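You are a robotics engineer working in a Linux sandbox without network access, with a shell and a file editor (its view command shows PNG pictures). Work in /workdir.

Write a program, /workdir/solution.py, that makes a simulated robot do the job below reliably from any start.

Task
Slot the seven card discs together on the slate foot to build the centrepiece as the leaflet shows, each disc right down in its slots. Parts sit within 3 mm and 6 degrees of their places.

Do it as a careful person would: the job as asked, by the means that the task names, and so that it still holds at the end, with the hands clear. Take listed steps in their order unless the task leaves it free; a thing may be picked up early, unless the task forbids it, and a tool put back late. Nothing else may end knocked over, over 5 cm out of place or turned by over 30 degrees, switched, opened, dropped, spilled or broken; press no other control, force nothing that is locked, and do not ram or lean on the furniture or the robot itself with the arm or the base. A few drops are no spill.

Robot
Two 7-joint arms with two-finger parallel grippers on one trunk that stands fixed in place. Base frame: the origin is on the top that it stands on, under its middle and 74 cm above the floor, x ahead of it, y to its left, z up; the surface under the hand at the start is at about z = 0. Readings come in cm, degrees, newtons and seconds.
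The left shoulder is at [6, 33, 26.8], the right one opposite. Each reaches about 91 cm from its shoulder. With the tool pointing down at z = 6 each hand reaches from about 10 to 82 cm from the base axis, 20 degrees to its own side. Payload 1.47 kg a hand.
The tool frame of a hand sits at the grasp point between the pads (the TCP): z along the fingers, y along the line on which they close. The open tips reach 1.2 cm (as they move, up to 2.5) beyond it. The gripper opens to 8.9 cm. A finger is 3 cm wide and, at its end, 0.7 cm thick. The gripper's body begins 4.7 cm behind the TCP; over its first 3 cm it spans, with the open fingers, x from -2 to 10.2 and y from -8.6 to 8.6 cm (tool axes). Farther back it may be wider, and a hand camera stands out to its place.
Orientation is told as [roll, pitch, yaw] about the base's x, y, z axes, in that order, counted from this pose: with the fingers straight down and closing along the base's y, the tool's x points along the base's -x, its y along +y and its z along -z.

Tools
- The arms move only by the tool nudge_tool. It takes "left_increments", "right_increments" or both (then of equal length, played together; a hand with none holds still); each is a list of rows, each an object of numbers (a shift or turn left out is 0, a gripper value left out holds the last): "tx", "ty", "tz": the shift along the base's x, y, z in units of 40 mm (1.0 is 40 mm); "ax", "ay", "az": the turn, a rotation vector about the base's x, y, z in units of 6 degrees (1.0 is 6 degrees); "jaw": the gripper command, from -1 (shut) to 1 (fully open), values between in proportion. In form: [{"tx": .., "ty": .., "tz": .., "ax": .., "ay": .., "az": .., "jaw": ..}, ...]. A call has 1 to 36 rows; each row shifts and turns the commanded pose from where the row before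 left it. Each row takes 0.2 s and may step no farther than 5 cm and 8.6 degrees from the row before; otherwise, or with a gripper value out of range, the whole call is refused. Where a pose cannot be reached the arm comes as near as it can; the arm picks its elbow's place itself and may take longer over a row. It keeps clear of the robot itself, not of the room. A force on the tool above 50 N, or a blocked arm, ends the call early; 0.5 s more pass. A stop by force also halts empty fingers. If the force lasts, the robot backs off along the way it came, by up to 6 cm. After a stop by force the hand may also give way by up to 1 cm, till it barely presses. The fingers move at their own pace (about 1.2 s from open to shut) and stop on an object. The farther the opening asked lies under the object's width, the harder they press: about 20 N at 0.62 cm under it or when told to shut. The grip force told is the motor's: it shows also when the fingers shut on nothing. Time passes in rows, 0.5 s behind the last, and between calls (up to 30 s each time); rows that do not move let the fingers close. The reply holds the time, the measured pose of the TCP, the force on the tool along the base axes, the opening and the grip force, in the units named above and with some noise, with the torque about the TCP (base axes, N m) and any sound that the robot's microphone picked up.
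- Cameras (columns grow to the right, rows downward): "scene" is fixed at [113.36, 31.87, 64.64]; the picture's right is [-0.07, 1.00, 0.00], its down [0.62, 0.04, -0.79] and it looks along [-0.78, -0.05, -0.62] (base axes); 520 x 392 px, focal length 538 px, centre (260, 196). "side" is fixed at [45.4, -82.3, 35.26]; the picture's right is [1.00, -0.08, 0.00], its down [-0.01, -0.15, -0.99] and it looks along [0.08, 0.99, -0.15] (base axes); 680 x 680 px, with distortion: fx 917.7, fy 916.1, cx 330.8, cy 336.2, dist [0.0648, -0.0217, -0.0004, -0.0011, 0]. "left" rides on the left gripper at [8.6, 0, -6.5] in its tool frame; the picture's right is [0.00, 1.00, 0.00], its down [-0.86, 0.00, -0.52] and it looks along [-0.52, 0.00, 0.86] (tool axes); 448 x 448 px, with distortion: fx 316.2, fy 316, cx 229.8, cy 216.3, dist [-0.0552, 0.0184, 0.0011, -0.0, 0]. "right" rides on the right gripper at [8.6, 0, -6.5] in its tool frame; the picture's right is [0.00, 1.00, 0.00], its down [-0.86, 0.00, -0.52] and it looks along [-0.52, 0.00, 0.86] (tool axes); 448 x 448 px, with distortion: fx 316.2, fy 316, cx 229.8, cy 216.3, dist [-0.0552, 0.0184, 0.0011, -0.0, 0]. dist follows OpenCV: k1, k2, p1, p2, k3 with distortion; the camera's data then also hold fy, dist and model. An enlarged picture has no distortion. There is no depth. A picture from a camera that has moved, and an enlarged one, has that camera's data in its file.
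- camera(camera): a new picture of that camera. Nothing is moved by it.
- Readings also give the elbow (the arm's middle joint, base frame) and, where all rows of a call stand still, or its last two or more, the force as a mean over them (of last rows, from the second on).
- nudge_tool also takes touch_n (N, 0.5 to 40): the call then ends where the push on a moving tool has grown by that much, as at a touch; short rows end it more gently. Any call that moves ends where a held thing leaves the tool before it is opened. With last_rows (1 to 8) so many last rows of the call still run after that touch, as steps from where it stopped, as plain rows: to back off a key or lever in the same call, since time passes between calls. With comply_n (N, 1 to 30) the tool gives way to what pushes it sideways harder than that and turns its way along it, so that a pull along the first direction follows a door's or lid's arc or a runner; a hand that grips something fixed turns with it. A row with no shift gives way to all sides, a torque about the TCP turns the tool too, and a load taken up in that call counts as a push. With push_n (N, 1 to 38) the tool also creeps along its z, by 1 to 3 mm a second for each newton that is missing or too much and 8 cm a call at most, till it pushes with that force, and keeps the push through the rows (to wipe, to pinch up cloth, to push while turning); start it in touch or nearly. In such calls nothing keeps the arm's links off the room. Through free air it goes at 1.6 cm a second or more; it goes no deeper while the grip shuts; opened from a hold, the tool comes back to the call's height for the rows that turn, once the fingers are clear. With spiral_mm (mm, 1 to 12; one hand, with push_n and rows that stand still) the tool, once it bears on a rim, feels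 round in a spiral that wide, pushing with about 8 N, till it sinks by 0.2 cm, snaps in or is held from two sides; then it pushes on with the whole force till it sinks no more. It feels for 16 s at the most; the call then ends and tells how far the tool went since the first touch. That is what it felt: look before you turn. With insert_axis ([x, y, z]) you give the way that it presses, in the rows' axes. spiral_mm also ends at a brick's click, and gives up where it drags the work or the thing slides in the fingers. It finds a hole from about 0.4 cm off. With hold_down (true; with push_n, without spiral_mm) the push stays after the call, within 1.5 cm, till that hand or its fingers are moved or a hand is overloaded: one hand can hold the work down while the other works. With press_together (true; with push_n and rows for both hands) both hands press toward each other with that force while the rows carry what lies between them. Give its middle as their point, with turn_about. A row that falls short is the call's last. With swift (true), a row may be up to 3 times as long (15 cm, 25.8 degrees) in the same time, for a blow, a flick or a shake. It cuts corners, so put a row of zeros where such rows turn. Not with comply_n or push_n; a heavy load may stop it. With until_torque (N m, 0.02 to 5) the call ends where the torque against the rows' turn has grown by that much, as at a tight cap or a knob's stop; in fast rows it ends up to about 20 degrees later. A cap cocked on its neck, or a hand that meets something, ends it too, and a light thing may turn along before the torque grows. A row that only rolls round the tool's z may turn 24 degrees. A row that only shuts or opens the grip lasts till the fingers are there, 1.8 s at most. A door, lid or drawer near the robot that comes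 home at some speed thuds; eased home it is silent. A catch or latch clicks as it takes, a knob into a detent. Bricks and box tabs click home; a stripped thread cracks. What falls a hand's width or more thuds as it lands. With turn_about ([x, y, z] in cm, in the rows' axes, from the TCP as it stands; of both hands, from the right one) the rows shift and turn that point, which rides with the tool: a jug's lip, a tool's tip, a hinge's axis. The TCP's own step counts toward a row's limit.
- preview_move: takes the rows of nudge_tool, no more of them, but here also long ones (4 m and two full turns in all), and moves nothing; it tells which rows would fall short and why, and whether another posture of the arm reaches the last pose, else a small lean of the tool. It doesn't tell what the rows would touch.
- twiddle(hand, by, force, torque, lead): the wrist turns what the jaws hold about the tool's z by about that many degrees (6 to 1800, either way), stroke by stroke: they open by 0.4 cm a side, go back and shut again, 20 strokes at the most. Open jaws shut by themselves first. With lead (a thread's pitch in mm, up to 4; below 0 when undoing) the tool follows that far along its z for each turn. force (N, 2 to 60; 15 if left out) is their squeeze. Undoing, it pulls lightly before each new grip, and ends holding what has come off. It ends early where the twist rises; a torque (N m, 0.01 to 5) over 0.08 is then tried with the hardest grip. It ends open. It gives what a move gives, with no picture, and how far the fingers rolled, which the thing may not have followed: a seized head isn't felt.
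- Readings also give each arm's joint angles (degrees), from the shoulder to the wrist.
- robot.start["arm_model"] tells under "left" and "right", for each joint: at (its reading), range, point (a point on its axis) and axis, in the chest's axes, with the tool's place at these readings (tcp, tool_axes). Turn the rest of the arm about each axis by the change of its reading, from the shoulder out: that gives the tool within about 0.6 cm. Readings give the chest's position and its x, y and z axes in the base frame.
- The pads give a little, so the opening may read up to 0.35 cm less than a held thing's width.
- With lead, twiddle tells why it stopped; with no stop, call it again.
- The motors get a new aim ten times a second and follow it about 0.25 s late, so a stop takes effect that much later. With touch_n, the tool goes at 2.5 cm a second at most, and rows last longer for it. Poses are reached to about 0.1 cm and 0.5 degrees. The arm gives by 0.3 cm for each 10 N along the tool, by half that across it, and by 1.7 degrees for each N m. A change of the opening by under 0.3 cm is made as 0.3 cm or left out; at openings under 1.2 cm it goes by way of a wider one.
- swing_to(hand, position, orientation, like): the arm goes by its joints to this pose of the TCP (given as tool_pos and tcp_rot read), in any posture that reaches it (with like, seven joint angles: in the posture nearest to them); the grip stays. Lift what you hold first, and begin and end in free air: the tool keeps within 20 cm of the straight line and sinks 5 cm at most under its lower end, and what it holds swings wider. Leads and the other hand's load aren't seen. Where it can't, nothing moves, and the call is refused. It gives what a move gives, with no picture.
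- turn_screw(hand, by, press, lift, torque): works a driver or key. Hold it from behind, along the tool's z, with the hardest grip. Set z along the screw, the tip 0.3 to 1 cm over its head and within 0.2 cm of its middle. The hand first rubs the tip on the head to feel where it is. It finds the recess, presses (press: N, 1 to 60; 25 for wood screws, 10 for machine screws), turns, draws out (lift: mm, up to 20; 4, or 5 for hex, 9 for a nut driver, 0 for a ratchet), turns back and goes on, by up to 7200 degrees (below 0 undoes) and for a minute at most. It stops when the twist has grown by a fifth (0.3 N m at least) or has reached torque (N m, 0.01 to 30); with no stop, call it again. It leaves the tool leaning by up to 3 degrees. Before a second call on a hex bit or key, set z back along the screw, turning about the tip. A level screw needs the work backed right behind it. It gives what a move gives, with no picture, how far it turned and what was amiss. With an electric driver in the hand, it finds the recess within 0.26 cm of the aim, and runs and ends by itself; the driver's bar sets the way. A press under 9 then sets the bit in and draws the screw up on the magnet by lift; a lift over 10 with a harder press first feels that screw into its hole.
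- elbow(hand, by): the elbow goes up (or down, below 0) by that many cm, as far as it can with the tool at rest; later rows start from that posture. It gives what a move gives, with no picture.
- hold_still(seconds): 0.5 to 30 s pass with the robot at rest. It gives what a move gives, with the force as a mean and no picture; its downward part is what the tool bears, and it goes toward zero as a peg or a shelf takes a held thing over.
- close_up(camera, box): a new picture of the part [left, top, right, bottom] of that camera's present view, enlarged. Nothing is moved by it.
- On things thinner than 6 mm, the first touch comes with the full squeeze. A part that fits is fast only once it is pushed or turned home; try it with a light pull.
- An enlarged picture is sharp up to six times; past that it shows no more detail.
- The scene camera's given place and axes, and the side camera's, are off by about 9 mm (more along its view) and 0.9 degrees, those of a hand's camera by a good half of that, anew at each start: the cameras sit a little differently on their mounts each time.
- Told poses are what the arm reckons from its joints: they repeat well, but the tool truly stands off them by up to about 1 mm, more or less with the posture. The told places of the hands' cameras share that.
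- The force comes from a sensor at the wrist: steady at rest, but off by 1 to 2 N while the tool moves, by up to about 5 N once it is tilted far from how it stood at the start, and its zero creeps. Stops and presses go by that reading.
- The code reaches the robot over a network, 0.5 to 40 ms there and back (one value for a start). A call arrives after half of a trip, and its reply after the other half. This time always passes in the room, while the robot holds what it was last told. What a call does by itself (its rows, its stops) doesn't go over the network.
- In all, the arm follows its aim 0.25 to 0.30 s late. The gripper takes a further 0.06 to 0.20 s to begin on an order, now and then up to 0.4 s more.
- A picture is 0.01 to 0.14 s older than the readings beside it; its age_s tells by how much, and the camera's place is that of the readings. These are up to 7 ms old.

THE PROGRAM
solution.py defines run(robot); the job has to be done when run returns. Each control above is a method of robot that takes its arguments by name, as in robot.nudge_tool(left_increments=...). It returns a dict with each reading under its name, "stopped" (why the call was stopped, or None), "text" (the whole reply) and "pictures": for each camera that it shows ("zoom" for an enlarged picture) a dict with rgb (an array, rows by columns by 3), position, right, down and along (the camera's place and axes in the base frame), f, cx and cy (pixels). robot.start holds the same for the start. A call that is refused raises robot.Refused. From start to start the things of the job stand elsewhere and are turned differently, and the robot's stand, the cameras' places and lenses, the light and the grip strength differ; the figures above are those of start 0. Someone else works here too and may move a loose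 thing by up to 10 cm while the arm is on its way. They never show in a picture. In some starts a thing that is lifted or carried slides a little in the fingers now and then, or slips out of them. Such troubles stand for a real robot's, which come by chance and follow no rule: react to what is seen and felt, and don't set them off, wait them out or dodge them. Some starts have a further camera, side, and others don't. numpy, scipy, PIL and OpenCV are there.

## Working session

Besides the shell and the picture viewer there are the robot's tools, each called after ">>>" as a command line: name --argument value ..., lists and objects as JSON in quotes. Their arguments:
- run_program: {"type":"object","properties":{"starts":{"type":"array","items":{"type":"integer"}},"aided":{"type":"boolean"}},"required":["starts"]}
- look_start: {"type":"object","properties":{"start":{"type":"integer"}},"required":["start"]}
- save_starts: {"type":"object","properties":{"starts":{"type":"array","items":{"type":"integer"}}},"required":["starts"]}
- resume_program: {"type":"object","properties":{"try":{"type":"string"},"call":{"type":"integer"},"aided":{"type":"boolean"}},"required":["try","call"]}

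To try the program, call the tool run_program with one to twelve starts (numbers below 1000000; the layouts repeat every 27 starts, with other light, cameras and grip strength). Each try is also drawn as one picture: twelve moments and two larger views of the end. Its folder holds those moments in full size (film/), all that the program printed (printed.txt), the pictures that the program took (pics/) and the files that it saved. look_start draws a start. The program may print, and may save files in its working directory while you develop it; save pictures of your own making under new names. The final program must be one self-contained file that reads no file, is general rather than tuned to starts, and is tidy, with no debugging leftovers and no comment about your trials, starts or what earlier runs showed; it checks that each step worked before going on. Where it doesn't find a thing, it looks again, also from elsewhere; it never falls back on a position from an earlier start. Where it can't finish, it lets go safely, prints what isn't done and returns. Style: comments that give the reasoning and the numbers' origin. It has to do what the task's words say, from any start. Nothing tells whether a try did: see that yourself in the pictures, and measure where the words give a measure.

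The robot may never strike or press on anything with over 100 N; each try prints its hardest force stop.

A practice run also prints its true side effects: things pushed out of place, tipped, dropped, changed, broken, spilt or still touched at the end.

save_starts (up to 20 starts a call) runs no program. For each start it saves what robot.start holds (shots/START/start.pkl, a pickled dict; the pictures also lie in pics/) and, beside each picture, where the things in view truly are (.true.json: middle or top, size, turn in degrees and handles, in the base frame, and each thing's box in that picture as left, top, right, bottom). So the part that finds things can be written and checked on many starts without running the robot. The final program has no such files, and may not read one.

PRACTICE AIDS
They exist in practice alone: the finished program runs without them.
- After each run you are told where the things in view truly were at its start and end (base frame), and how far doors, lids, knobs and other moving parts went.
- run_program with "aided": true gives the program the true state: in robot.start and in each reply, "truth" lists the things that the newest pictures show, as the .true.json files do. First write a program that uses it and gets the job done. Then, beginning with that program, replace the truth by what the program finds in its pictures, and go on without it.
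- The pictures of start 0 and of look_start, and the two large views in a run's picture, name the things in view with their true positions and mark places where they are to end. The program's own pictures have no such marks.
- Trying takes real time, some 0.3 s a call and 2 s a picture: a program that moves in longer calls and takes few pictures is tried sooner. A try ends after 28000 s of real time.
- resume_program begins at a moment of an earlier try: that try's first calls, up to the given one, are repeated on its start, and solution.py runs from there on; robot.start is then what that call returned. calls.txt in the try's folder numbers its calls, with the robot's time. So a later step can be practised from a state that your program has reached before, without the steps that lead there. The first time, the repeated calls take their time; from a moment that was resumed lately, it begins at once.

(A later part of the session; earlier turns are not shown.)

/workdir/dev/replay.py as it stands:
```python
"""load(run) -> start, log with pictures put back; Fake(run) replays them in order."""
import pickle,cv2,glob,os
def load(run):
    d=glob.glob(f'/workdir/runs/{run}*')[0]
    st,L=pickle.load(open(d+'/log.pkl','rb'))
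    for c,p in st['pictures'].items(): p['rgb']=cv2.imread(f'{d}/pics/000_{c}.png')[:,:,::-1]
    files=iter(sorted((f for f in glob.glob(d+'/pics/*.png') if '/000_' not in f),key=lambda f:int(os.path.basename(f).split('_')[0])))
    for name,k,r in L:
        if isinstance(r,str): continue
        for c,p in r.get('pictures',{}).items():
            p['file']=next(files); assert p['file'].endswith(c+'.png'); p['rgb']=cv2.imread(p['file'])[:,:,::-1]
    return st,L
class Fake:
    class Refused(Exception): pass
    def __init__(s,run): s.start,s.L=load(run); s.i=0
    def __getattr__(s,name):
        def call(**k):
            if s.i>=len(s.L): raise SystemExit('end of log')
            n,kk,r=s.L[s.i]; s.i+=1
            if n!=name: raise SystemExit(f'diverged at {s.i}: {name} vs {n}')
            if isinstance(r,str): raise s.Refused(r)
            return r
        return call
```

```bash
cd /workdir; sed -n 251,707p src/j_job.py
```

```text
        _, thing, ahead = min(rounds, key=lambda entry: entry[0])
        for more, height, aside in ROUND:
            body.visit([(abs(turned) / 4 + abs(up) + abs(shift) + 2 * back, hand,
                         stance(thing, ahead + more + turned, height + up, aside + shift, back))
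                        for turned, up, shift, back in itertools.product((0, -25, 25), (0, 8, -6), (0, -6, 6), (0, 8, 16))])
            view = body.look(hand, corners(grown(thing.outline(), 2)))
            # The camera may sit 1.5 off along its view, and half as much across it.
            T, fit = locate(thing, thing.T, [view], (2, 2, 1.8, 5))
            if fit.support() < thing.least_support:
                body.failed.append((hand, body.tool(hand)))
                raise Missing(thing)
            fit = Fit([view], lambda x: thing.laid_out(T @ twist(x)), (0.3, 0.3, 0.5, 2, 2, 2)).refine()
            views.append((view.camera, T @ twist(fit.x)))
        level, middle = pose(*thing.T[:2, 3], 0, angles(thing.T)[0]), pose(z=thing.top() - 2)

        def misses(x):
            """x: the thing's pose as this arm reckons it, and the camera's error."""
            found = [inv(level @ middle @ twist(x[:6])) @ camera @ twist(x[6:]) @ inv(camera) @ seen @ middle
                     for camera, seen in views]
            # A degree counts as a mm.  Upright views cannot tell the camera's height from the table's, which is 0.
            return np.r_[np.ravel([[*D[:3, 3], *(rotvec(D) / 10)] for D in found]), x[2], x[3:5] / 50, x[6:] / 100]

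        solution = least_squares(misses, np.zeros(12))
        print("calibration", hand, solution.x, np.abs(solution.fun).max().round(3))  #D
        if np.abs(solution.fun).max() > 0.15:
            raise Missing(thing)
        body.camera_errors[hand] = twist(solution.x[6:])
        thing.T = level @ pose(*solution.x[:2], 0, solution.x[5])

    # Picking a disc up

    def choose(self, discs, routes):
        """The handiest of the (thing, disc, pose), and the hold to take it in: (thing, hold, stroke), or None."""
        body, options = self.body, []
        for thing, disc, T in discs:
            for (penalty, place), hand in itertools.product(list(grips(T, body.hindrances(disc))), HANDS):
                hold = Hold(hand, disc, place)
                options.append((penalty + self.reluctance(hand) + routes.cost(hold), thing, hold, T))
        best, choice = np.inf, None
        for cost, thing, hold, T in sorted(options, key=lambda option: option[0]):
            if cost >= best:
                break
            stroke = routes.planners[hold.hand].stroke(T @ inv(hold.place), hold.opening, body.hindrances(hold.disc), STANDOFF)
            if cost + stroke.cost < best:
                best, choice = cost + stroke.cost, (thing, hold, stroke)
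        if choice: print("choose", round(best, 1), choice[0].name, choice[1].hand, "rim" * choice[1].by_rim, "tilt", round(tilt(choice[2].work)), "route", round(routes.cost(choice[1]), 1))  #D
        return choice

    def measure(self, thing, disc, views, spread):
        """Fit a disc that is about to be taken to the pictures, and note where it is; tells whether it is there."""
        T, fit = free_fit(disc.plate, thing.T @ disc.place, views, spread, self.body.plates(disc), search=len(views) == 1)
        debug("measure", fit, T, (fit.x, round(fit.slot_support(), 2)))  #D
        # A loose disc may also have been spun since it was last seen.
        there = fit.least_support() > 0.55 and (thing in self.racks or fit.slot_support() > 0.45)
        if there:
            disc.place = inv(thing.T) @ levelled(T)
        return there

    def take(self, thing, hold, stroke, then=()):
        """Close the fingers on a disc; tells whether it has, as a close look may show it to be of another colour."""
        body, hand, disc, colour = self.body, hold.hand, hold.disc, hold.disc.colour
        self.trying = hand, stroke.work
        self.calibrate(hand)
        # Seen by its face, a disc shows where it is in its plane and how it is spun.
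        views = [self.regard(thing.T @ disc.place, [hand], 2.0, without=disc, near=stroke.at_far)[1]]
        trouble = Astray(disc, (thing.T @ disc.place)[:3, 3], "is not where it was")
        if thing in self.racks:
            found, fit = locate(thing, thing.T, views, (1.5, 1.5, 0.2, 4))
            if fit.support() > thing.least_support:
                thing.T = found
            else:
                trouble = Missing(thing)
        if not self.measure(thing, disc, views, (0.4, 0.4, 0.3, 3, 4, 3)):
            raise trouble
        if thing in self.racks:
            self.note_card(views[0], thing, disc)
            self.sort_cards()
            if disc.colour != colour:
                return False
        T, middle = thing.T @ disc.place, hold.place[:3, 3]
        stroke = body.planner(hand, alone=True).stroke(T @ inv(hold.place), hold.opening, body.hindrances(disc), STANDOFF)
        body.jaws(hand, hold.opening)
        body.begin(hand, stroke, then)
        # From just before it, it shows where the fingers have to go, and that it is still there.
        body.reach(hand, stroke.near, middle)
        views.append(body.look(hand, around(T, 1.0)))
        if not self.measure(thing, disc, views, (0.15, 0.15, 0.1, 1, 2, 1)):
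            raise Trouble(f"the {colour} disc has moved")
        T = thing.T @ disc.place
        body.reach(hand, T @ inv(hold.place), middle)
        if hold.by_rim:
            body.move(hand, body.tool(hand) @ pose(z=DEPTH - tip_reach(hold.width) + middle[2]), step=0.2, touch_n=3)
        body.pinch(hold)
        thing.remove(disc)
        if isinstance(thing, Stray):
            body.things.remove(thing)
        body.load = Hold(hand, disc, inv(body.tool(hand)) @ T).squared()
        return True

    def fetch(self):
        """Pick up a disc of the colour that is next; a loose one goes first, as it may be in the others' way."""
        body, colour = self.body, LEVELS[len(self.tower.discs())]
        discs = [(thing, disc, levelled(thing.T @ disc.place)) for thing in body.known() if thing is not self.tower
                 for disc in thing.discs() if disc.colour == colour]
        loose, routes = [entry for entry in discs if isinstance(entry[0], Stray)], Routes(body, self.tower)
        choice = self.choose(loose, routes)
        if not choice and any(self.prop_up(*entry, routes) or self.shift(*entry[1:], routes) for entry in loose):
            return
        choice = choice or self.choose([entry for entry in discs if entry[0] in self.racks], routes)
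        if not choice:
            raise Missing((loose or discs)[0][0], f"offers no hold for the next step ({colour})")
        thing, hold, stroke = choice
        # The other hand's camera too is measured before the disc is in the air, if that hand may do the seating.
        taker = other(hold.hand)
        if routes.passes_on(hold) and min(routes.direct(taker, hold.disc, spin) for spin in range(150, 211, 15)) < np.inf:
            self.calibrate(taker)
        seating = routes.seating(hold)[1]
        if self.take(thing, hold, stroke, [seating.at_far, seating.at_work] if seating else []):
            self.lift_off()

    def lift_off(self):
        """Raise the disc that has just been taken; one that lies partly under something is first drawn out."""
        body, load = self.body, self.body.load
        tool, solids, spheres = body.tool(load.hand), body.solids(), with_disc(load)

        def merit(shift):
            path = [pose(*shift[:2], rise) @ tool for rise in np.arange(0.6, 16, 0.4)] + [pose(*shift[:2] / 2, 0.4) @ tool]
            return min(room(path, spheres, solids), 0) - np.linalg.norm(shift) / 100

        shifts = [np.zeros(2)] + [length * xy for length in (1.5, 3) for xy in ring(1, 12)[:, ::2] if load.by_rim]
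        shift = pose(*max(shifts, key=merit))
        body.move(load.hand, pose(z=0.4 if shift[:2, 3].any() else 2) @ shift @ tool, touch_n=15)
        body.withdraw()

    def prop_up(self, stray, disc, T, routes):
        """Lean a disc that lies flat on the table on the edge of a rack or of the foot; tells whether there was a way.

        On the table the very ends of the fingers only just get hold of its rim, so it is kept low;
        once it leans they can reach well past the rim.
        """
        if T[2, 3] > 0.5:
            return False
        body, place = self.body, pose(z=tip_reach(2 * RADIUS) - THICK / 2, lean=90)
        solids, spheres = body.hindrances(disc), with_disc(Hold(None, disc, place))
        best, choice, sequels = np.inf, None, {}
        ledges = [ledge for thing in body.known() for ledge in thing.ledges()]
        for penalty, path in sorted(proppings(T, ledges), key=lambda option: option[0]):
            if penalty >= best:
                break
            # The poses at the two ends rule most ways out, and are quickly checked.
            if room(path[::len(path) - 1], spheres, solids) < -0.15 or room(glide(*path)[2:], spheres, solids) < 0.1:
                continue
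            # A ledge is of use only if the disc can be taken from it.
            spot = tuple(path[-1][:2, 3].round(1))
            if spot not in sequels:
                sequel = self.choose([(stray, disc, pose(z=-0.3) @ path[-1] @ place)], routes)
                sequels[spot] = sequel[2].cost if sequel else np.inf
            for hand, planner in routes.planners.items() if sequels[spot] < np.inf else ():
                stroke = planner.stroke(path[0], RIM_GAP, solids, STANDOFF)
                more, there = planner.posture(path[-1], stroke.at_work, at_work=True) if stroke.cost < np.inf else (np.inf, None)
                cost = penalty + stroke.cost + more + sequels[spot] + self.reluctance(hand)
                if cost < best:
                    best, choice = cost, (hand, stroke, path, there)
        if choice is None:
            return False
        hand, stroke, path, there = choice
        print("prop", round(best, 1), hand, path[0][:3, 3], path[-1][:3, 3], len(path))  #D
        self.take(stray, Hold(hand, disc, inv(path[0]) @ T), stroke, [there])
        body.lift(hand, 0.3)
        for tool in path[1:]:
            body.move(hand, tool)
        T = pose(z=-0.3) @ body.tool(hand) @ body.let_go().place
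        body.things.append(Stray(disc, T[:3, 3], T))
        return True

    def shift(self, disc, T, routes):
        """Move a disc that no hold gets at towards free table, with shut fingertips; tells whether there was a way."""
        body, best, choice = self.body, np.inf, None
        solids, shut, table = body.hindrances(disc), hand_balls(0), ConvexHull(body.table)

        def cramp(spot):
            """A disc is best left with room for the open fingers round it, for the palm over it, and far from the table's edge."""
            low, high = distance(np.array([(*spot, 1), (*spot, 7)]), solids)
            return 10 * max(6 - low, 0) + 5 * max(10 - high, 0) + 20 * max(outside(spot, table) + 10, 0)

        ways = shiftings(T, body.solids(disc) + body.bases, cramp)
        for penalty, presses, start, way in sorted(ways, key=lambda option: option[0]):
            if penalty >= best:
                break
            end = pose(*way) @ start
            # Pressing fingers may follow the disc right down to the table, and the rest of the hand with them.
            low = pose(z=-presses * (1 + min(T[2, 3], FOOT_TOP)))
            if (room([start, end], shut, solids) < 0.15 or room(glide(start, end), shut, solids) < 0.15
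                    or room(glide(low @ start, low @ end), shut[shut[:, 3] > 1.5], body.hindrances()) < 0.15):
                continue
            for hand, planner in routes.planners.items():
                stroke = planner.stroke(start, 0, body.hindrances(), STANDOFF)
                leaving = planner.stroke(end, 0, solids, STANDOFF) if penalty + stroke.cost < best else Stroke()
                cost = penalty + stroke.cost + leaving.cost
                if cost < best and np.abs(leaving.at_work - stroke.at_work).max() < 45:
                    best, choice = cost, (hand, stroke, presses, way, leaving.at_work)
        if choice is None:
            return False
        hand, stroke, presses, way, there = choice
        print("shift", round(best, 1), hand, "press" * presses, stroke.work[:3, 3], "tilt", round(tilt(stroke.work)), way)  #D
        body.failed.append((hand, stroke.work))     # should the disc stay where it is, another way is tried next
        body.jaws(hand, 0)
        body.begin(hand, stroke, [there])
        blocked = body.move(hand, stroke.near, touch_n=3) or body.move(hand, stroke.work, touch_n=3)
        if not presses and not blocked:
            body.move(hand, pose(*way) @ body.tool(hand), touch_n=3)
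        elif presses and body.lift(hand, -2.5, step=0.2, touch_n=3):
            body.move(hand, pose(*way) @ body.tool(hand), step=0.3, push_n=4, insert_axis=[0, 0, -1])
        body.move(hand, body.tool(hand) @ pose(z=-STANDOFF))
        body.withdraw()
        body.jaws(hand, GAP)
        raise Astray(disc, T[:3, 3] + 0.7 * way, "had to be shifted")

    # Bringing it to its seat

    def deliver(self):
        """Seat the disc that is being carried, or pass it to the other hand if that gets it there more surely."""
        body, routes = self.body, Routes(self.body, self.tower)
        if body.load.by_rim:
            self.look_at_load()
        cost, stroke, seat, same = routes.seating(body.load)
        if cost < HANDOVER or cost < routes.indirect(body.load):
            body.load.place = body.load.place @ same
            self.trying = body.load.hand, stroke.work
            self.calibrate(body.load.hand)
            self.insert(seat, stroke)
        else:
            self.hand_over(*routes.meeting(body.load))

    def look_at_load(self, also=np.zeros((0, 3))):
        """Measure how the disc sits in the fingers; returns the picture, which takes in some other points too."""
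        body, load = self.body, self.body.load
        tool = body.tool(load.hand)
        # Of a disc held by its faces the camera sees the rim on its own side.
        strip = carry(tool, load.place[:3, 3] + [(1.6, 0, -3.2), (RADIUS, 0, 1.5)])
        view = body.look(load.hand, np.vstack([around(tool @ load.place, 0.7) if load.by_rim else strip, also]))
        if load.hand in body.camera_errors:
            body.load = in_fingers(view, load, body.tool(load.hand))
        return view

    def views_across(self, cameras, near=None):
        """Pictures of the face of a disc that is held by its faces: by these fixed cameras, then by the other hand's."""
        body, load = self.body, self.body.load
        T = body.tool(load.hand) @ load.place
        for camera in cameras:
            if abs(facing(body.lenses[camera], T)) > 0.35:
                yield body.look(camera, around(pose(z=-2) @ T, 5.5))
        with contextlib.suppress(NoWay):
            yield self.regard(T, [other(load.hand)], 5.0, near=near)[1]

    def look_across(self, with_spin):
        """Measure, over the tower, where the disc has slid to in the fingers."""
        body, tower = self.body, self.tower
        for view in self.views_across([camera for camera in body.lenses if camera not in HANDS]):
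            # With the tower in the same picture, the camera's errors drop out.
            tool = body.tool(body.load.hand)
            hiders = fingers(tool, THICK) + [(body.load.disc.plate, tool @ body.load.place)]
            found, fit = locate(tower, tower.T, [view], (2.5, 2.5, 2.5, 2), hiders)
            view.camera = tower.T @ inv(found) @ view.camera
            if fit.support() > 0.7:
                seen, spun = in_plane(view, body.load, tool, body.plates())
                body.load = seen or body.load
                if spun or (seen and not with_spin):
                    return

    def hand_over(self, hold, postures):
        body, giver, taker = self.body, self.body.load.hand, hold.hand
        (there, back), (_, ready) = postures
        body.jaws(taker, GAP + 0.6)
        body.go(giver, there, [back])
        body.exits[giver] = body.tool(giver)
        # It is the same place on the disc that is taken, however the disc has slid meanwhile.
        if not body.load.by_rim and taker in body.camera_errors:
            for view in self.views_across((), ready):
                body.load = in_plane(view, body.load, body.tool(giver), [])[0] or body.load
        body.swing(taker, ready)
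        body.exits[taker] = body.tool(taker)
        if body.load.by_rim:
            self.look_at_load()
        T = body.tool(giver) @ body.load.place
        if apart(T @ inv(hold.place), body.tool(taker)) > 25:
            raise Trouble(f"the {hold.disc.colour} disc has turned in the fingers")
        body.move(taker, T @ inv(hold.place) @ pose(z=-STANDOFF - 1), touch_n=8)
        body.reach(taker, T @ inv(hold.place), hold.place[:3, 3])
        body.pinch(hold)
        body.exits = {giver: body.tool(giver) @ pose(z=-12)}
        opening, body.load = body.load.opening + 1, Hold(taker, hold.disc, inv(body.tool(taker)) @ T).squared()
        body.jaws(giver, opening)
        body.withdraw()
        body.jaws(giver, GAP)

    def aim(self, seat, spread):
        """Where the seat truly is, from a picture that shows the tower beside the held disc."""
        body, tower = self.body, self.tower
        bearers, hand = tower.bearers(seat), body.load.hand
        tops = np.vstack([around(tower.T @ part.place, 0.3) for part in bearers])
        view = self.look_at_load(tops[tops[:, 2] > tops[:, 2].mean() - 1])
        held = [(body.load.disc.plate, body.tool(hand) @ body.load.place)]
        found, fit = locate(tower, tower.T, [view], (spread, spread, 0.05, 3 * spread), held + body.strays())
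        if fit.support() < tower.least_support:
            raise Missing(tower)
        tower.T, mouths = found, []
        # The discs below have some play in their own slots, so each is measured where it takes this one.
        for part in bearers:
            along = carry(inv(part.place), seat[:3, 3])[0]
            bearer, _ = free_fit(part.plate, tower.T @ part.place, [view], (0.08, 0.08, 0.03, 1.5, 0.5, 0.5), tower.plates(part) + held)
            mouths.append(carry(inv(tower.T @ seat) @ bearer, (along, 0, rim(along) - FLARE_DEPTH)))
        print("   mouths", np.ravel(mouths), "held", body.load.place[:3, 3], round(body.load.spin(), 1))  #D
        return tower.T @ seat @ pose(*np.mean(mouths, 0)[:2])

    def height(self, berth):
        """How far the disc that is being carried is above its berth."""
        load = self.body.load
        return carry(inv(berth) @ self.body.tool(load.hand) @ load.place, MOUTHS)[2] - MOUTHS[2]

    def lower(self, berth, touch):
        """Line the disc up over a berth and go down until it touches."""
        body, hand = self.body, self.body.load.hand
        goal = berth @ inv(body.load.place)
        body.settle(hand, pose(z=body.tool(hand)[2, 3] - goal[2, 3]) @ goal, carry(body.load.place, MOUTHS))
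        touched = body.move(hand, pose(z=-0.35) @ goal, touch_n=touch)
        print("   lowered", bool(touched), (body.tool(hand) - goal)[:3, 3], body.readings[hand + "_ft_force"])  #D
        if not touched and self.height(berth) > HOME:
            raise NoWay(f"the {hand} arm falls short of the seat")

    def insert(self, seat, stroke):
        body, hand = self.body, self.body.load.hand
        body.begin(hand, stroke)
        berth = self.aim(seat, 1.5)
        for _ in range(3):
            if body.move(hand, pose(z=HOVER) @ berth @ inv(body.load.place), touch_n=4):
                body.lift(hand, 1.0)        # it has slid down in the fingers
            berth = self.aim(seat, 0.25)
            self.lower(berth, 4)
            # If the hand stops short, the disc has slid down in the fingers or else sits beside its slots.
            if self.height(berth) > HOME:
                self.look_across(with_spin=False)
                print("   across", round(self.height(berth), 2))  #D
            # Once it is in the slots below it can only be off along its own face, by a flare's width or two.
            for aside in (0, 0.15, -0.15, 0.3, -0.3):
                if HOME < self.height(berth) < STANDS:
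                    body.lift(hand, STANDS - 0.1 - self.height(berth))
                    self.lower(berth @ pose(aside), 6)
                    print("   pushed", aside, round(self.height(berth), 2))  #D
            if self.height(berth) < STANDS:
                break
            body.lift(hand, HOVER + 1 - self.height(berth))
            self.look_across(with_spin=True)
        else:
            body.withdraw()
            self.set_down()
        self.tower.put_on(body.let_go().disc, seat)
        self.stalls = 0

    def set_down(self):
        """Put the disc that is being carried on a free spot of the table, between the tower and the robot."""
        body, load = self.body, self.body.load
        planner, solids = body.planner(load.hand, alone=True), body.hindrances()
        lowest = max(carry(load.place, ring(RADIUS, 36))[:, 2].max(), tip_reach(load.width))
        anchors = [thing.T[:2, 3] for thing in (self.tower, *self.racks)] + [arm.shoulder[:2] for arm in body.arms.values()]
        spots = np.insert(RANDOM.dirichlet(np.ones(len(anchors)), 300) @ anchors, 2, 0, axis=1)
        merits = np.minimum(distance(spots, solids), 12) - np.linalg.norm(spots - self.tower.T[:3, 3], axis=1) / 10
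        strokes = [planner.stroke(viewpoint(spot, yaw, lowest + 0.5), load.opening, solids)
                   for spot in spots[np.argsort(-merits)[:60:6]] for yaw in range(0, 360, 60)]
        stroke = min(strokes, key=lambda stroke: stroke.cost)
        body.begin(load.hand, stroke)
        body.move(load.hand, pose(z=-1.5) @ stroke.work, touch_n=3)
        body.let_go()
        body.withdraw()
        raise Astray(load.disc, stroke.work[:3, 3], "was set down")

    def check(self, disc):
        """See that a disc is right down in its slots; a second picture, from another side, has to bear out a doubt."""
        body, tower, views, trouble = self.body, self.tower, [], Missing(self.tower)
        for _ in range(2):
            views.append(self.regard(tower.T @ disc.place, HANDS, 2.0, views, disc)[1])
            found, fit = locate(tower, tower.T, views[-1:], (0.6, 0.6, 0.05, 2), body.strays())
            if fit.support() < tower.least_support:
                continue
            tower.T, seat = found, found @ disc.place
            T, fit = free_fit(disc.plate, seat, views[-1:], (0.15, 0.05, 0.5, 1, 2, 1), body.plates(disc), search=True)
            print("CHECK", disc.colour, (inv(seat) @ T)[:3, 3], rotvec(inv(seat) @ T), round(fit.support(), 2), round(fit.slot_support(), 2))  #D
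            if fit.support() > 0.65 and seated(disc, inv(seat) @ T):
                tower.remove(disc)
                return tower.parts.append(disc)
            trouble = Astray(disc, seat[:3, 3], "is not right down in its slots")
        raise trouble

    # The whole job

    def step(self):
        """Do the next thing; returns False when nothing is left to do."""
        self.trying = None
        self.body.withdraw()
        if any(not isinstance(thing, Stray) for thing in self.lost):
            self.survey()
        elif self.body.load and self.stalls >= STALLS:
            self.stalls = 0
            self.set_down()
        elif self.body.load:
            self.deliver()
        elif self.lost:
            self.seek(self.lost[0])
        elif self.tower.unchecked():
            self.check(self.tower.unchecked()[0])
        elif self.tower.free_seats():
            print("=====", LEVELS[len(self.tower.discs())], self.body.readings["time"])  #D
            self.fetch()
        else:
            return False
        return True

    def take_in(self, trouble):
        """Bring what is known of the things into line with a step that failed."""
        body = self.body
        # Only the leaflet stands tall enough to be in a swing's way, if it has been moved.
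        thing = self.leaflet if isinstance(trouble, Bump) else trouble.thing if isinstance(trouble, Missing) else None
        if thing and thing not in self.lost:
            self.lost.append(thing)
        self.stalls = self.stalls + 1 if body.load else 0
        if self.trying and not isinstance(trouble, (Bump, Missing, Astray)):
            body.failed.append(self.trying)
        if isinstance(trouble, Astray):
            for thing in body.things:
                thing.remove(trouble.disc)
            body.things = [thing for thing in body.things if thing.parts] + [Stray(trouble.disc, trouble.near)]
            self.lost.append(body.things[-1])

    def build(self):
        for _ in range(SETBACKS):
            try:
                while self.step():
                    pass
                print("DONE", self.body.readings["time"])  #D
                return
            except Trouble as trouble:
                print("Setback:", trouble)
                self.take_in(trouble)
        self.give_up()

    def give_up(self):
        """Put down whatever is in the fingers, and say what is left to do."""
        with contextlib.suppress(Trouble):
            self.body.withdraw()
            if self.body.load:
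                self.set_down()
        left = LEVELS[len(self.tower.discs()) - len(self.tower.unchecked()):]
        print("Not done: these discs are not in their slots:", ", ".join(left))


def run(robot):
    Job(robot).build()
```

```bash
cd /workdir; cat dev/tail.py; cat dev/ck.py; python3 dev/ck.py 037 | head -80
```

```text
# ---- development only
import pickle, traceback, os, time
np.set_printoptions(precision=2, suppress=True, linewidth=170, legacy='1.25')
SHOTS = []
VERBOSE = os.environ.get('DRAW') or os.environ.get('V')
_print = print
LOG = []
def print(*a):
    line = ' '.join(str(x) for x in a); LOG.append(line)
    if VERBOSE or line.startswith(('Setback', 'DONE', 'Not', 'Trace', 'calls', 'DEV')): _print(line[:2500 if line.startswith('Trace') else 200])
def draw(view,parts,others=(),scale=1.5):
    im=cv2.resize(view.rgb[:,:,::-1],None,fx=scale,fy=scale,interpolation=cv2.INTER_CUBIC)
    for i,(plate,T) in enumerate(parts):
        pts,n=view.edges(plate,T,[*parts[:i],*parts[i+1:],*others])
        px=view.project(carry(T,pts)); o,w=view.nearest_edge(px,n,2)
        for p,oo,ww in zip(px,o,w):
            cv2.circle(im,tuple(np.rint(((p+0.5)*scale-0.5)*8).astype(int)),7,(0,255,0) if ww>0.1 and abs(oo)<1.3 else (0,0,255),-1,cv2.LINE_AA,3)
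    return im
def debug(tag, fit, T, more=""):
    n=len(SHOTS); SHOTS.append(tag)
    print(f"[{n}]", tag, T[:3, 3], np.round(angles(T), 1), "support", [round(float(fit.support(view=k)), 2) for k in range(len(fit.views))], len(fit.weights), more)
    if os.environ.get('DRAW'):
        im=np.hstack([cv2.resize(draw(v, fit.parts(fit.x), fit.others),(672,672)) for v in fit.views])
        cv2.putText(im,f"{n} {tag}",(5,22),0,0.8,(0,255,255),2)
        cv2.imwrite(f"/workdir/view/dbg_{n:03d}.jpg", im)
def debug_trace(trace, T):
    n=len(SHOTS); SHOTS.append('trace'); print(f"[{n}] trace")
    if os.environ.get('DRAW'):
        g=cv2.cvtColor(((trace.gain+1)*127).astype(np.uint8),cv2.COLOR_GRAY2BGR)
        for p in trace.view.project(carry(T, ring(RADIUS, 60))): cv2.circle(g,tuple(np.clip(np.rint(p),-99,999).astype(int)),1,(0,0,255),-1)
        im=cv2.resize(np.hstack([trace.view.rgb[:,:,::-1],g]),(1344,672)); cv2.putText(im,f"{n} trace",(5,22),0,0.8,(0,255,255),2)
        cv2.imwrite(f"/workdir/view/dbg_{n:03d}.jpg", im)
class Recorder:
    def __init__(s, robot):
        s.robot, s.start, s.Refused, s.log = robot, robot.start, robot.Refused, []
    def __getattr__(s, name):
        def call(**k):
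            try:
                r = getattr(s.robot, name)(**k)
            except s.Refused as e:
                s.log.append((name, k, str(e))); print("   REFUSED", name, e); raise
            q = dict(r); q['pictures'] = {c: {a: b for a, b in p.items() if a != 'rgb'} for c, p in r.get('pictures', {}).items()}
            s.log.append((name, k, q))
            if r.get('stopped') and not k.get('touch_n'): print("   STOPPED", len(s.log), name, r['stopped'])
            if name == 'swing_to':
                d = np.array(r[k['hand'] + '_joint angles']) - k['like']
                if np.abs(d).max() > 12: print("   swing off", len(s.log), np.round(k['like']), d.round())
            return r
        return call
_run = run
def run(robot):
    rec = Recorder(robot); t0 = time.process_time()
    _take_in = Job.take_in
    def take_in(self, trouble):
        print("DEV at call", len(rec.log), self.body.readings['time']); _take_in(self, trouble)
    Job.take_in = take_in
    if DROPS: install_drops(rec)
    try:
        resume(rec).build() if RESTORE else _run(rec)
    except Exception:
        print(traceback.format_exc())
    finally:
        st = dict(robot.start); st['pictures'] = {c: {a: b for a, b in p.items() if a != 'rgb'} for c, p in st['pictures'].items()}
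        pickle.dump((st, rec.log), open('log.pkl', 'wb'))
        print("calls", len(rec.log), "cpu", round(time.process_time() - t0))
        open('full.txt', 'w').write('\n'.join(LOG) + '\n')
DROPS = RESTORE = False
def resume(rec):
    import base64, zlib
    st, s = pickle.loads(zlib.decompress(base64.b64decode(RESTORE))); now = rec.start; rec.start = st
    job = Job(rec); b = job.body; b.readings.update(now); b.table = s['table']; b.camera_errors = s['errors']; job.lost = []
    for h in HANDS: b.arms[h].cover(GAP)
    for kind, name, T, discs in s['things']:
        if kind == 'Stray':
            t = Stray(Part(DISC[discs[0][0]], None, discs[0][0]), T[:3, 3], T); t.parts[0].place = discs[0][1]; b.things.append(t); continue
        t = next(t for t in b.things if t.name == name); t.T = T
        for x in t.discs(): t.remove(x)
        t.parts += [Part(DISC[c], p, c) for c, p in discs]
        for x in t.discs(): job.looks[x] = [{c: 100 * (c != x.colour) for c in CARDS}]
    goal, step = len(job.tower.discs()) + 1, job.step
    job.step = lambda: (len(job.tower.discs()) < goal or job.tower.unchecked()) and step()
    return job
def install_drops(rec):
    rng = np.random.default_rng(int(abs(hash(rec.start['pictures']['scene']['rgb'].sum())) % 2**31))
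    state = {'mode': None, 'done': []}
    def drop(body, hand):
        _print("DEV drop", state['mode'], body.load.disc.colour, (body.tool(hand) @ body.load.place)[:3, 3], "call", len(rec.log)); LOG.append("DEV drop " + state['mode'])
        state['mode'] = None
        rec.nudge_tool(**{hand + "_increments": [{"jaw": 2 * 0.9 / 8.9 - 1}]})
        body.call("nudge_tool", **{hand + "_increments": [{"jaw": -1.0}]})
    _lift_off, _swing, _lower = Job.lift_off, Body.swing, Job.lower
    def lift_off(self):
        load = self.body.load
        if load.disc not in state['done'] and not load.by_rim:
            state['done'].append(load.disc); state['mode'] = rng.choice(DROPS)
        if state['mode'] == 'rack':
            self.body.move(load.hand, pose(*rng.normal(0, 0.15, 2), rng.uniform(2.5, 8)) @ self.body.tool(load.hand)); drop(self.body, load.hand)
        _lift_off(self)
    def swing(self, hand, goal):
        if state['mode'] == 'swing' and self.load and self.load.hand == hand:
            q = self.planner(hand).way(self.joints(hand), goal)[0]
            q = self.joints(hand) + (q - self.joints(hand)) * rng.uniform(0.2, 0.85)
            _swing(self, hand, q); drop(self, hand)
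        _swing(self, hand, goal)
    def lower(self, berth, touch):
        if state['mode'] == 'tower':
            self.body.move(self.body.load.hand, pose(*rng.normal(0, 0.3, 2), rng.uniform(0, 4)) @ self.body.tool(self.body.load.hand)); drop(self.body, self.body.load.hand)
        return _lower(self, berth, touch)
    Job.lift_off, Body.swing, Job.lower = lift_off, swing, lower
"""python3 dev/ck.py RUN : unusual lines in the replies, and the least margin to the table's outline"""
import sys,pickle,glob,re,numpy as np
for d in sorted(x for p in sys.argv[1:] for x in glob.glob(f'/workdir/runs/{p}*')):
    st,L=pickle.load(open(d+'/log.pkl','rb')); out=[]; F=0; ref=0
    for i,(n,k,r) in enumerate(L):
        if isinstance(r,str): ref+=1; continue
        for line in r['text'].split('\n'):
            if re.search('leant|blocked|would meet|sound|thud|heard|left the tool|force',line) and not re.match(r'\w+_(ft_force|grip_force)',line) and 'mean' not in line and 'as much as was asked' not in line: out.append((i+1,line[:130]))
        for h in ('left','right'):
            if h+'_ft_force' in r: F=max(F,np.linalg.norm(r[h+'_ft_force']))
    print('##',d[14:],'calls',len(L),'refused',ref,'max force',round(F,1))
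    for o in out[:12]: print('   ',*o)
## 037_start11 calls 327 refused 0 max force 3.8
## 037_start14 calls 257 refused 0 max force 1.6
## 037_start17 calls 265 refused 2 max force 4.1
## 037_start21 calls 270 refused 0 max force 1.3
## 037_start22 calls 288 refused 0 max force 2.1
## 037_start9 calls 267 refused 0 max force 1.4
```

```bash
cd /workdir; grep -n -A70 "===== gold" runs/037_start11/full.txt | cut -c1-200 | head -120
```

```text
122:===== gold 305.9
123-choose 24.5 rack for 4 left  tilt 15 route 10.1
124-[59] locate rack for 4 [37.08 19.31  0.2 ] [23.6  0.   0. ] support [0.84] 326 
125-[60] measure [33.6  26.94  4.23] [23.4 -1.4  0.2] support [0.96] 189 (array([-0.14,  0.14, -0.16,  0.15, -1.39, -0.14]), 0.66)
126-   card [ 0.45  0.66 -0.16] [140, 110, 102, 2] [128, 128, 129, 173]
127-[61] measure [33.56 26.97  4.17] [23.4 -1.3  0. ] support [0.97, 0.95] 369 (array([-0.02,  0.04, -0.07, -0.12,  0.06, -0.02]), 0.7)
128-[62] in fingers [ 0.05 -0.05  2.72] [-180.   165.1    0. ] support [0.8] 121 
129-[63] locate foot [52.64 28.77  0.02] [66.9  0.   0. ] support [0.93] 622 
130-   mouths [-1.99 -0.   -0.82  2.    0.01 -0.82] held [ 0.05 -0.05  2.72] -165.1
131-[64] in fingers [ 0.05 -0.07  2.72] [-180.   165.1    0. ] support [0.78] 125 
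132-[65] locate foot [52.62 28.76  0.01] [67.  0.  0.] support [0.91] 477 
133-   mouths [-1.99 -0.   -0.82  2.01  0.01 -0.82] held [ 0.05 -0.07  2.72] -165.1
134-   lowered True [ 0.06 -0.03  0.83] [0.2, 0.3, 1.0]
135-[66] locate foot [52.45 29.71  1.09] [67.4  0.   0. ] support [0.7] 1243 
136-[67] in plane [-0.03 -0.07  2.9 ] [-180.   165.1    0. ] support [0.83] 162 [0.83 0.83 0.83 0.38]
137-[68] in plane slots [-0.03 -0.07  2.9 ] [180. 173.   0.] support [0.85] 196 [0.47 0.39 0.44 0.28 0.47 0.45 0.79 0.71 0.34 0.3  0.37]
138-   across 0.7
139-   lowered True [0.06 0.01 0.99] [0.1, 0.1, 1.6]
140-   pushed 0 0.99
141-   lowered True [0.06 0.01 1.07] [0.0, 0.2, 1.5]
142-   pushed 0.15 1.07
143-   lowered True [0.1  0.01 0.9 ] [0.2, 0.3, 1.4]
144-   pushed -0.15 0.9
145-   lowered True [0.08 0.05 1.16] [0.1, 0.0, 2.0]
146-   pushed 0.3 1.16
147-   lowered True [ 0.11 -0.04  0.95] [0.2, 0.1, 1.3]
148-   pushed -0.3 0.95
149-[69] locate foot [52.63 28.78  0.03] [66.6  0.   0. ] support [0.65] 1183 
150-CHECK gold [ 0.62 -0.05  0.35] [0.47 8.03 0.03] 0.93 0.7
151-[70] locate foot [52.58 28.76  0.01] [66.7  0.   0. ] support [0.72] 1189 
152-CHECK gold [ 0.6  -0.03  0.23] [0.4  8.41 0.04] 0.92 0.74
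153-Setback: a gold disc is not right down in its slots
154-DEV at call 275 375.7
155-seek (0, 0) 1.19 [53.23 29.05 16.28] [ 0.92 -0.39 -0.01]
156-[71] trace
157-   closer 2.84 [52.82 29.35 17.03] [ 0.92 -0.39 -0.  ]
158-[72] trace
159-   closer 3.99 [52.82 29.32 16.98] [-0.92  0.39  0.02]
160-[73] trace
161-   spins [(9, 382), (100, 330), (1, 331), (32, 296)]
162-[74] stray [52.84 29.34 17.06] [66.8  8.7  0.3] support [0.94, 0.95] 430 (array([-0.92,  0.39,  0.01]), 0.82)
163:===== gold 387.1
164-choose 14.4 loose gold disc left  tilt 15 route 3.8
165-[75] measure [52.94 29.31 17.19] [66.6  8.8  0.5] support [0.95] 237 (array([-0.01, -0.1 ,  0.13,  0.24,  0.02, -0.17]), 0.79)
166-[76] measure [52.86 29.34 17.08] [66.7  8.9  0.3] support [0.95, 0.99] 447 (array([ 0.02,  0.08, -0.11, -0.24,  0.18,  0.07]), 0.87)
167-[77] in fingers [ 0.01 -0.01  2.74] [  -0.  -173.6    0. ] support [0.83] 115 
168-[78] locate foot [52.64 28.71 -0.06] [66.9  0.   0. ] support [0.72] 734 
169-   mouths [-2.1  -0.01 -0.82  1.98  0.01 -0.82] held [ 0.01 -0.01  2.74] -173.6
170-[79] in fingers [ 0.01 -0.03  2.74] [  -0.  -173.6    0. ] support [0.78] 115 
171-[80] locate foot [52.64 28.7  -0.  ] [66.9  0.   0. ] support [0.68] 526 
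172-   mouths [-2.12 -0.   -0.79  1.99  0.01 -0.83] held [ 0.01 -0.03  2.74] -173.6
173-   lowered True [ 0.07 -0.07  0.89] [0.1, 0.1, 1.3]
174-[81] locate foot [52.08 29.65  0.6 ] [67.4  0.   0. ] support [0.68] 1234 
175-[82] locate foot [53.02 29.22 -0.09] [66.6  0.   0. ] support [0.81] 1116 
176-[83] in plane [ 0.25 -0.03  2.62] [  -0.  -173.6    0. ] support [0.83] 129 [0.83 0.83 0.43 0.26]
177-[84] in plane slots [ 0.25 -0.03  2.62] [  -0.  -172.8    0. ] support [0.82] 168 [0.   0.2  0.35 0.52 0.57 0.63 0.59 0.59 0.52 0.46 0.37]
178-   across 0.98
179-   lowered True [ 0.04 -0.07  0.56] [0.2, 0.1, 0.4]
180-   pushed 0 0.57
181-   lowered True [ 0.13 -0.03  0.1 ] [0.1, 0.0, 0.8]
182-   pushed 0.15 0.1
183-[85] locate foot [52.64 28.79  0.04] [66.3  0.   0. ] support [0.8] 1173 
184-CHECK gold [-0.02 -0.06  0.06] [ 0.24 -0.14  0.32] 0.92 0.58
185-DONE 445.9
186-calls 327 cpu 43
```

>>> run_program --starts '[23,7,12,1,18,25]' --aided true

```text
start 23: the program ran to its end; ended at 435 s after 309 calls; force stops 0; side effects: none; picture: runs/038_start23/film.png
truly, at the start (base frame, cm): slate foot middle [18.2, -3.0, 2.8], turned -96.0 degrees; slotted disc middle [21.5, 10.3, 4.2], turned -91.0 degrees; slotted disc middle [20.4, -22.3, 4.2], turned -95.0 degrees; slotted disc middle [27.0, 10.2, 4.2], turned -91.0 degrees; slotted disc middle [9.4, -21.3, 4.2], turned -95.0 degrees; slotted disc middle [16.0, 10.4, 4.2], turned -91.0 degrees; slotted disc middle [14.9, -21.8, 4.2], turned -95.0 degrees; slotted disc middle [32.5, 10.1, 4.2], turned -91.0 degrees; leaflet middle [51.5, -12.5, 13.3], turned -106.0 degrees; disc rack middle [24.3, 10.1, 0.8], turned -91.0 degrees; disc rack middle [14.9, -21.9, 0.8], turned -95.0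 degrees
truly, at the end (base frame, cm): slate foot middle [18.2, -3.0, 2.8], turned -96.0 degrees; slotted disc middle [17.9, -5.0, 5.6], turned -6.0 degrees; slotted disc middle [18.4, -1.0, 5.6], turned -6.0 degrees; slotted disc middle [20.1, -3.2, 9.2], turned -96.0 degrees; slotted disc middle [16.1, -2.7, 9.2], turned 84.0 degrees; slotted disc middle [18.4, -1.0, 12.8], turned -6.0 degrees; slotted disc middle [17.9, -5.0, 12.8], turned 174.0 degrees; slotted disc middle [18.1, -3.0, 16.8], turned -96.0 degrees; disc rack middle [24.2, 10.1, 0.8], turned -91.0 degrees; leaflet middle [51.5, -12.5, 13.3], turned -106.0 degrees; disc rack middle [14.9, -21.9, 0.8], turned -95.0 degrees
DONE 435.4
calls 309 cpu 51

start 7: the program ran to its end; ended at 462 s after 324 calls; force stops 0; side effects: none; picture: runs/038_start7/film.png
truly, at the start (base frame, cm): slate foot middle [13.9, 1.9, 2.8], turned -74.0 degrees; slotted disc middle [23.1, 15.4, 4.2], turned -86.0 degrees; slotted disc middle [20.6, -16.3, 4.2], turned -84.0 degrees; slotted disc middle [28.6, 15.8, 4.2], turned -86.0 degrees; slotted disc middle [9.7, -17.5, 4.2], turned -84.0 degrees; slotted disc middle [17.7, 15.0, 4.2], turned -86.0 degrees; slotted disc middle [15.1, -16.9, 4.2], turned -84.0 degrees; slotted disc middle [34.1, 16.2, 4.2], turned -86.0 degrees; leaflet middle [51.7, 4.6, 13.3], turned -90.0 degrees; disc rack middle [25.9, 15.5, 0.8], turned -86.0 degrees; disc rack middle [15.2, -17.0, 0.8], turned -84.0 degrees
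truly, at the end (base frame, cm): slate foot middle [13.9, 1.9, 2.8], turned -74.0 degrees; slotted disc middle [13.4, 3.8, 5.6], turned 16.0 degrees; slotted disc middle [14.5, 0.0, 5.6], turned 16.0 degrees; slotted disc middle [15.9, 2.5, 9.2], turned -74.0 degrees; slotted disc middle [12.0, 1.4, 9.2], turned 106.0 degrees; slotted disc middle [13.4, 3.8, 12.8], turned 16.0 degrees; slotted disc middle [14.5, 0.0, 12.8], turned 16.0 degrees; slotted disc middle [13.9, 1.9, 16.8], turned -74.0 degrees; disc rack middle [25.9, 15.5, 0.8], turned -86.0 degrees; disc rack middle [15.1, -17.0, 0.8], turned -84.0 degrees; leaflet middle [51.7, 4.6, 13.3], turned -90.0 degrees
DONE 462.0
calls 324 cpu 56

start 12: the program ran to its end; ended at 465 s after 323 calls; force stops 0; side effects: none; picture: runs/038_start12/film.png
truly, at the start (base frame, cm): slate foot middle [27.3, -34.2, 2.8], turned -7.0 degrees; slotted disc middle [10.1, -16.9, 4.2], turned -29.0 degrees; slotted disc middle [47.1, -41.6, 4.2], turned -40.0 degrees; slotted disc middle [12.7, -12.1, 4.2], turned -29.0 degrees; slotted disc middle [40.0, -50.1, 4.2], turned -40.0 degrees; slotted disc middle [7.4, -21.8, 4.2], turned -29.0 degrees; slotted disc middle [43.5, -45.9, 4.2], turned -40.0 degrees; slotted disc middle [15.4, -7.3, 4.2], turned -29.0 degrees; leaflet middle [51.3, -4.5, 13.3], turned -55.0 degrees; disc rack middle [43.6, -45.9, 0.8], turned -40.0 degrees
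truly, at the end (base frame, cm): slate foot middle [27.3, -34.2, 2.8], turned -7.0 degrees; slotted disc middle [25.3, -34.0, 5.6], turned -97.0 degrees; slotted disc middle [29.3, -34.5, 5.6], turned 83.0 degrees; slotted disc middle [27.5, -32.3, 9.2], turned -7.0 degrees; slotted disc middle [27.0, -36.3, 9.2], turned -7.0 degrees; slotted disc middle [25.3, -34.0, 12.8], turned -97.0 degrees; slotted disc middle [29.2, -34.5, 12.8], turned -97.0 degrees; slotted disc middle [27.3, -34.3, 16.8], turned 173.0 degrees; disc rack middle [11.5, -14.6, 0.8], turned -29.0 degrees; leaflet middle [51.3, -4.5, 13.3], turned -55.0 degrees; disc rack middle [43.6, -45.9, 0.8], turned -40.0 degrees
truly, parts that move: window handle turns from 0 (shut) to 90 (open) degrees: 0 at the start, 0 to 0 on the way, 0 at the end
Setback: the pink disc has moved
DEV at call 108 151.6
Setback: the green disc has moved
DEV at call 216 308.9
Setback: the gold disc has moved
DEV at call 288 411.4
DONE 464.7
calls 323 cpu 51

start 1: the program ran to its end; ended at 498 s after 336 calls; force stops 0; side effects: none; picture: runs/038_start1/film.png
truly, at the start (base frame, cm): slate foot middle [20.8, -27.2, 2.8], turned -69.0 degrees; slotted disc middle [1.1, -18.0, 4.2], turned -50.0 degrees; slotted disc middle [35.8, -31.1, 4.2], turned -26.0 degrees; slotted disc middle [5.3, -14.5, 4.2], turned -50.0 degrees; slotted disc middle [31.0, -41.0, 4.2], turned -26.0 degrees; slotted disc middle [-3.1, -21.6, 4.2], turned -50.0 degrees; slotted disc middle [33.4, -36.1, 4.2], turned -26.0 degrees; slotted disc middle [9.5, -10.9, 4.2], turned -50.0 degrees; leaflet middle [43.9, -9.0, 13.3], turned -34.0 degrees; disc rack middle [33.5, -36.1, 0.8], turned -26.0 degrees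; window handle middle [34.3, -90.0, 28.7], turned to 0.0 degrees (shut 0.0, open 90.0)
truly, at the end (base frame, cm): slate foot middle [20.8, -27.2, 2.8], turned -69.0 degrees; slotted disc middle [21.5, -29.1, 5.6], turned -159.0 degrees; slotted disc middle [20.1, -25.4, 5.6], turned -159.0 degrees; slotted disc middle [22.7, -26.5, 9.2], turned -69.0 degrees; slotted disc middle [18.9, -28.0, 9.2], turned -69.0 degrees; slotted disc middle [21.5, -29.1, 12.8], turned -159.0 degrees; slotted disc middle [20.1, -25.4, 12.8], turned 21.0 degrees; slotted disc middle [20.8, -27.3, 16.8], turned -69.0 degrees; disc rack middle [33.5, -36.1, 0.8], turned -26.0 degrees; leaflet middle [43.9, -9.0, 13.3], turned -34.0 degrees; disc rack middle [3.4, -16.2, 0.8], turned -50.0 degrees
truly, parts that move: window handle turns from 0 (shut) to 90 (open) degrees: 0 at the start, 0 to 0 on the way, 0 at the end
DONE 498.3
calls 336 cpu 61

start 18: the program ran to its end; ended at 417 s after 290 calls; force stops 0; side effects: none; picture: runs/038_start18/film.png
truly, at the start (base frame, cm): slate foot middle [28.2, -28.0, 2.8], turned -38.0 degrees; slotted disc middle [13.9, -16.2, 4.2], turned -13.0 degrees; slotted disc middle [30.8, -43.2, 4.2], turned -38.0 degrees; slotted disc middle [15.0, -10.9, 4.2], turned -13.0 degrees; slotted disc middle [24.1, -51.9, 4.2], turned -38.0 degrees; slotted disc middle [12.7, -21.6, 4.2], turned -13.0 degrees; slotted disc middle [27.5, -47.5, 4.2], turned -38.0 degrees; slotted disc middle [16.2, -5.5, 4.2], turned -13.0 degrees; leaflet middle [45.6, -6.3, 13.3], turned -45.0 degrees; disc rack middle [27.6, -47.6, 0.8], turned -38.0 degrees
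truly, at the end (base frame, cm): slate foot middle [28.2, -28.0, 2.8], turned -38.0 degrees; slotted disc middle [26.6, -26.8, 5.6], turned -128.0 degrees; slotted disc middle [29.7, -29.2, 5.6], turned 52.0 degrees; slotted disc middle [26.9, -29.6, 9.2], turned -38.0 degrees; slotted disc middle [29.4, -26.4, 9.2], turned -38.0 degrees; slotted disc middle [26.6, -26.8, 12.8], turned 52.0 degrees; slotted disc middle [29.7, -29.2, 12.8], turned 52.0 degrees; slotted disc middle [28.2, -28.0, 16.8], turned -37.0 degrees; leaflet middle [45.6, -6.3, 13.3], turned -45.0 degrees; disc rack middle [14.6, -13.6, 0.8], turned -13.0 degrees; disc rack middle [27.6, -47.6, 0.8], turned -38.0 degrees
truly, parts that move: window handle turns from 0 (shut) to 90 (open) degrees: 0 at the start, 0 to 0 on the way, 0 at the end
DONE 417.0
calls 290 cpu 50

start 25: the program ran to its end; ended at 776 s after 529 calls; force stops 0; side effects: none; picture: runs/038_start25/film.png
truly, at the start (base frame, cm): slate foot middle [19.6, -11.4, 2.8], turned -71.0 degrees; slotted disc middle [17.3, 13.0, 4.2], turned -95.0 degrees; slotted disc middle [27.9, -24.7, 4.2], turned -64.0 degrees; slotted disc middle [22.7, 12.5, 4.2], turned -95.0 degrees; slotted disc middle [18.0, -29.5, 4.2], turned -64.0 degrees; slotted disc middle [11.8, 13.5, 4.2], turned -95.0 degrees; slotted disc middle [23.0, -27.1, 4.2], turned -64.0 degrees; slotted disc middle [28.2, 12.1, 4.2], turned -95.0 degrees; leaflet middle [53.1, -3.9, 13.3], turned -89.0 degrees; disc rack middle [23.0, -27.2, 0.8], turned -64.0 degrees; disc rack middle [20.0, 12.7, 0.8], turned -95.0 degrees
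truly, at the end (base frame, cm): slate foot middle [19.7, -11.4, 2.8], turned -71.0 degrees; slotted disc middle [19.1, -9.6, 5.6], turned 19.0 degrees; slotted disc middle [20.4, -13.4, 5.6], turned 19.0 degrees; slotted disc middle [21.7, -10.9, 9.2], turned -71.0 degrees; slotted disc middle [17.9, -12.3, 9.2], turned -71.0 degrees; slotted disc middle [20.4, -13.5, 12.8], turned 20.0 degrees; slotted disc middle [19.1, -9.7, 12.8], turned -161.0 degrees; slotted disc middle [19.8, -11.6, 16.8], turned -70.0 degrees; disc rack middle [23.1, -27.2, 0.8], turned -64.0 degrees; leaflet middle [53.1, -3.9, 13.3], turned -89.0 degrees; disc rack middle [20.0, 12.7, 0.8], turned -95.0 degrees
Setback: a pink disc has slipped out of the fingers
DEV at call 91 135.1
Setback: the pink disc has moved
DEV at call 152 222.9
Setback: the left arm falls short
DEV at call 259 382.3
Setback: the left arm falls short
DEV at call 280 412.6
Setback: a green disc is not right down in its slots
DEV at call 430 626.1
DONE 775.8
calls 529 cpu 87
```

```bash
cd /workdir; cat dev/rp.py | head -60; rm -f view/dbg_*; time DRAW=1 python3 dev/rp.py 037_start11 > /tmp/o.txt 2>&1; tail -3 /tmp/o.txt; python3 - <<'E'
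import cv2,numpy as np
ims=[cv2.imread(f'/workdir/view/dbg_{n:03d}.jpg')[:, :672] for n in (60,66,67,68,69,70)]
cv2.imwrite('/workdir/view/a.jpg',np.vstack([np.hstack(ims[:3]),np.hstack(ims[3:])]))
E
```

```text
"""replay a run with the present code: DRAW=1 python3 dev/rp.py 012"""
import glob,sys,os
for f in sorted(glob.glob('/workdir/src/*.py'))+['/workdir/dev/tail.py','/workdir/dev/replay.py']: exec(compile(open(f).read(),f,'exec'))
_run(Fake(sys.argv[1]))
[85] locate foot [52.64 28.79  0.04] [66.3  0.   0. ] support [0.8] 1173 
CHECK gold [-0.02 -0.06  0.06] [ 0.24 -0.14  0.32] 0.92 0.58
DONE 445.9
real	0m41.579s
user	0m44.278s
sys	0m0.299s
```

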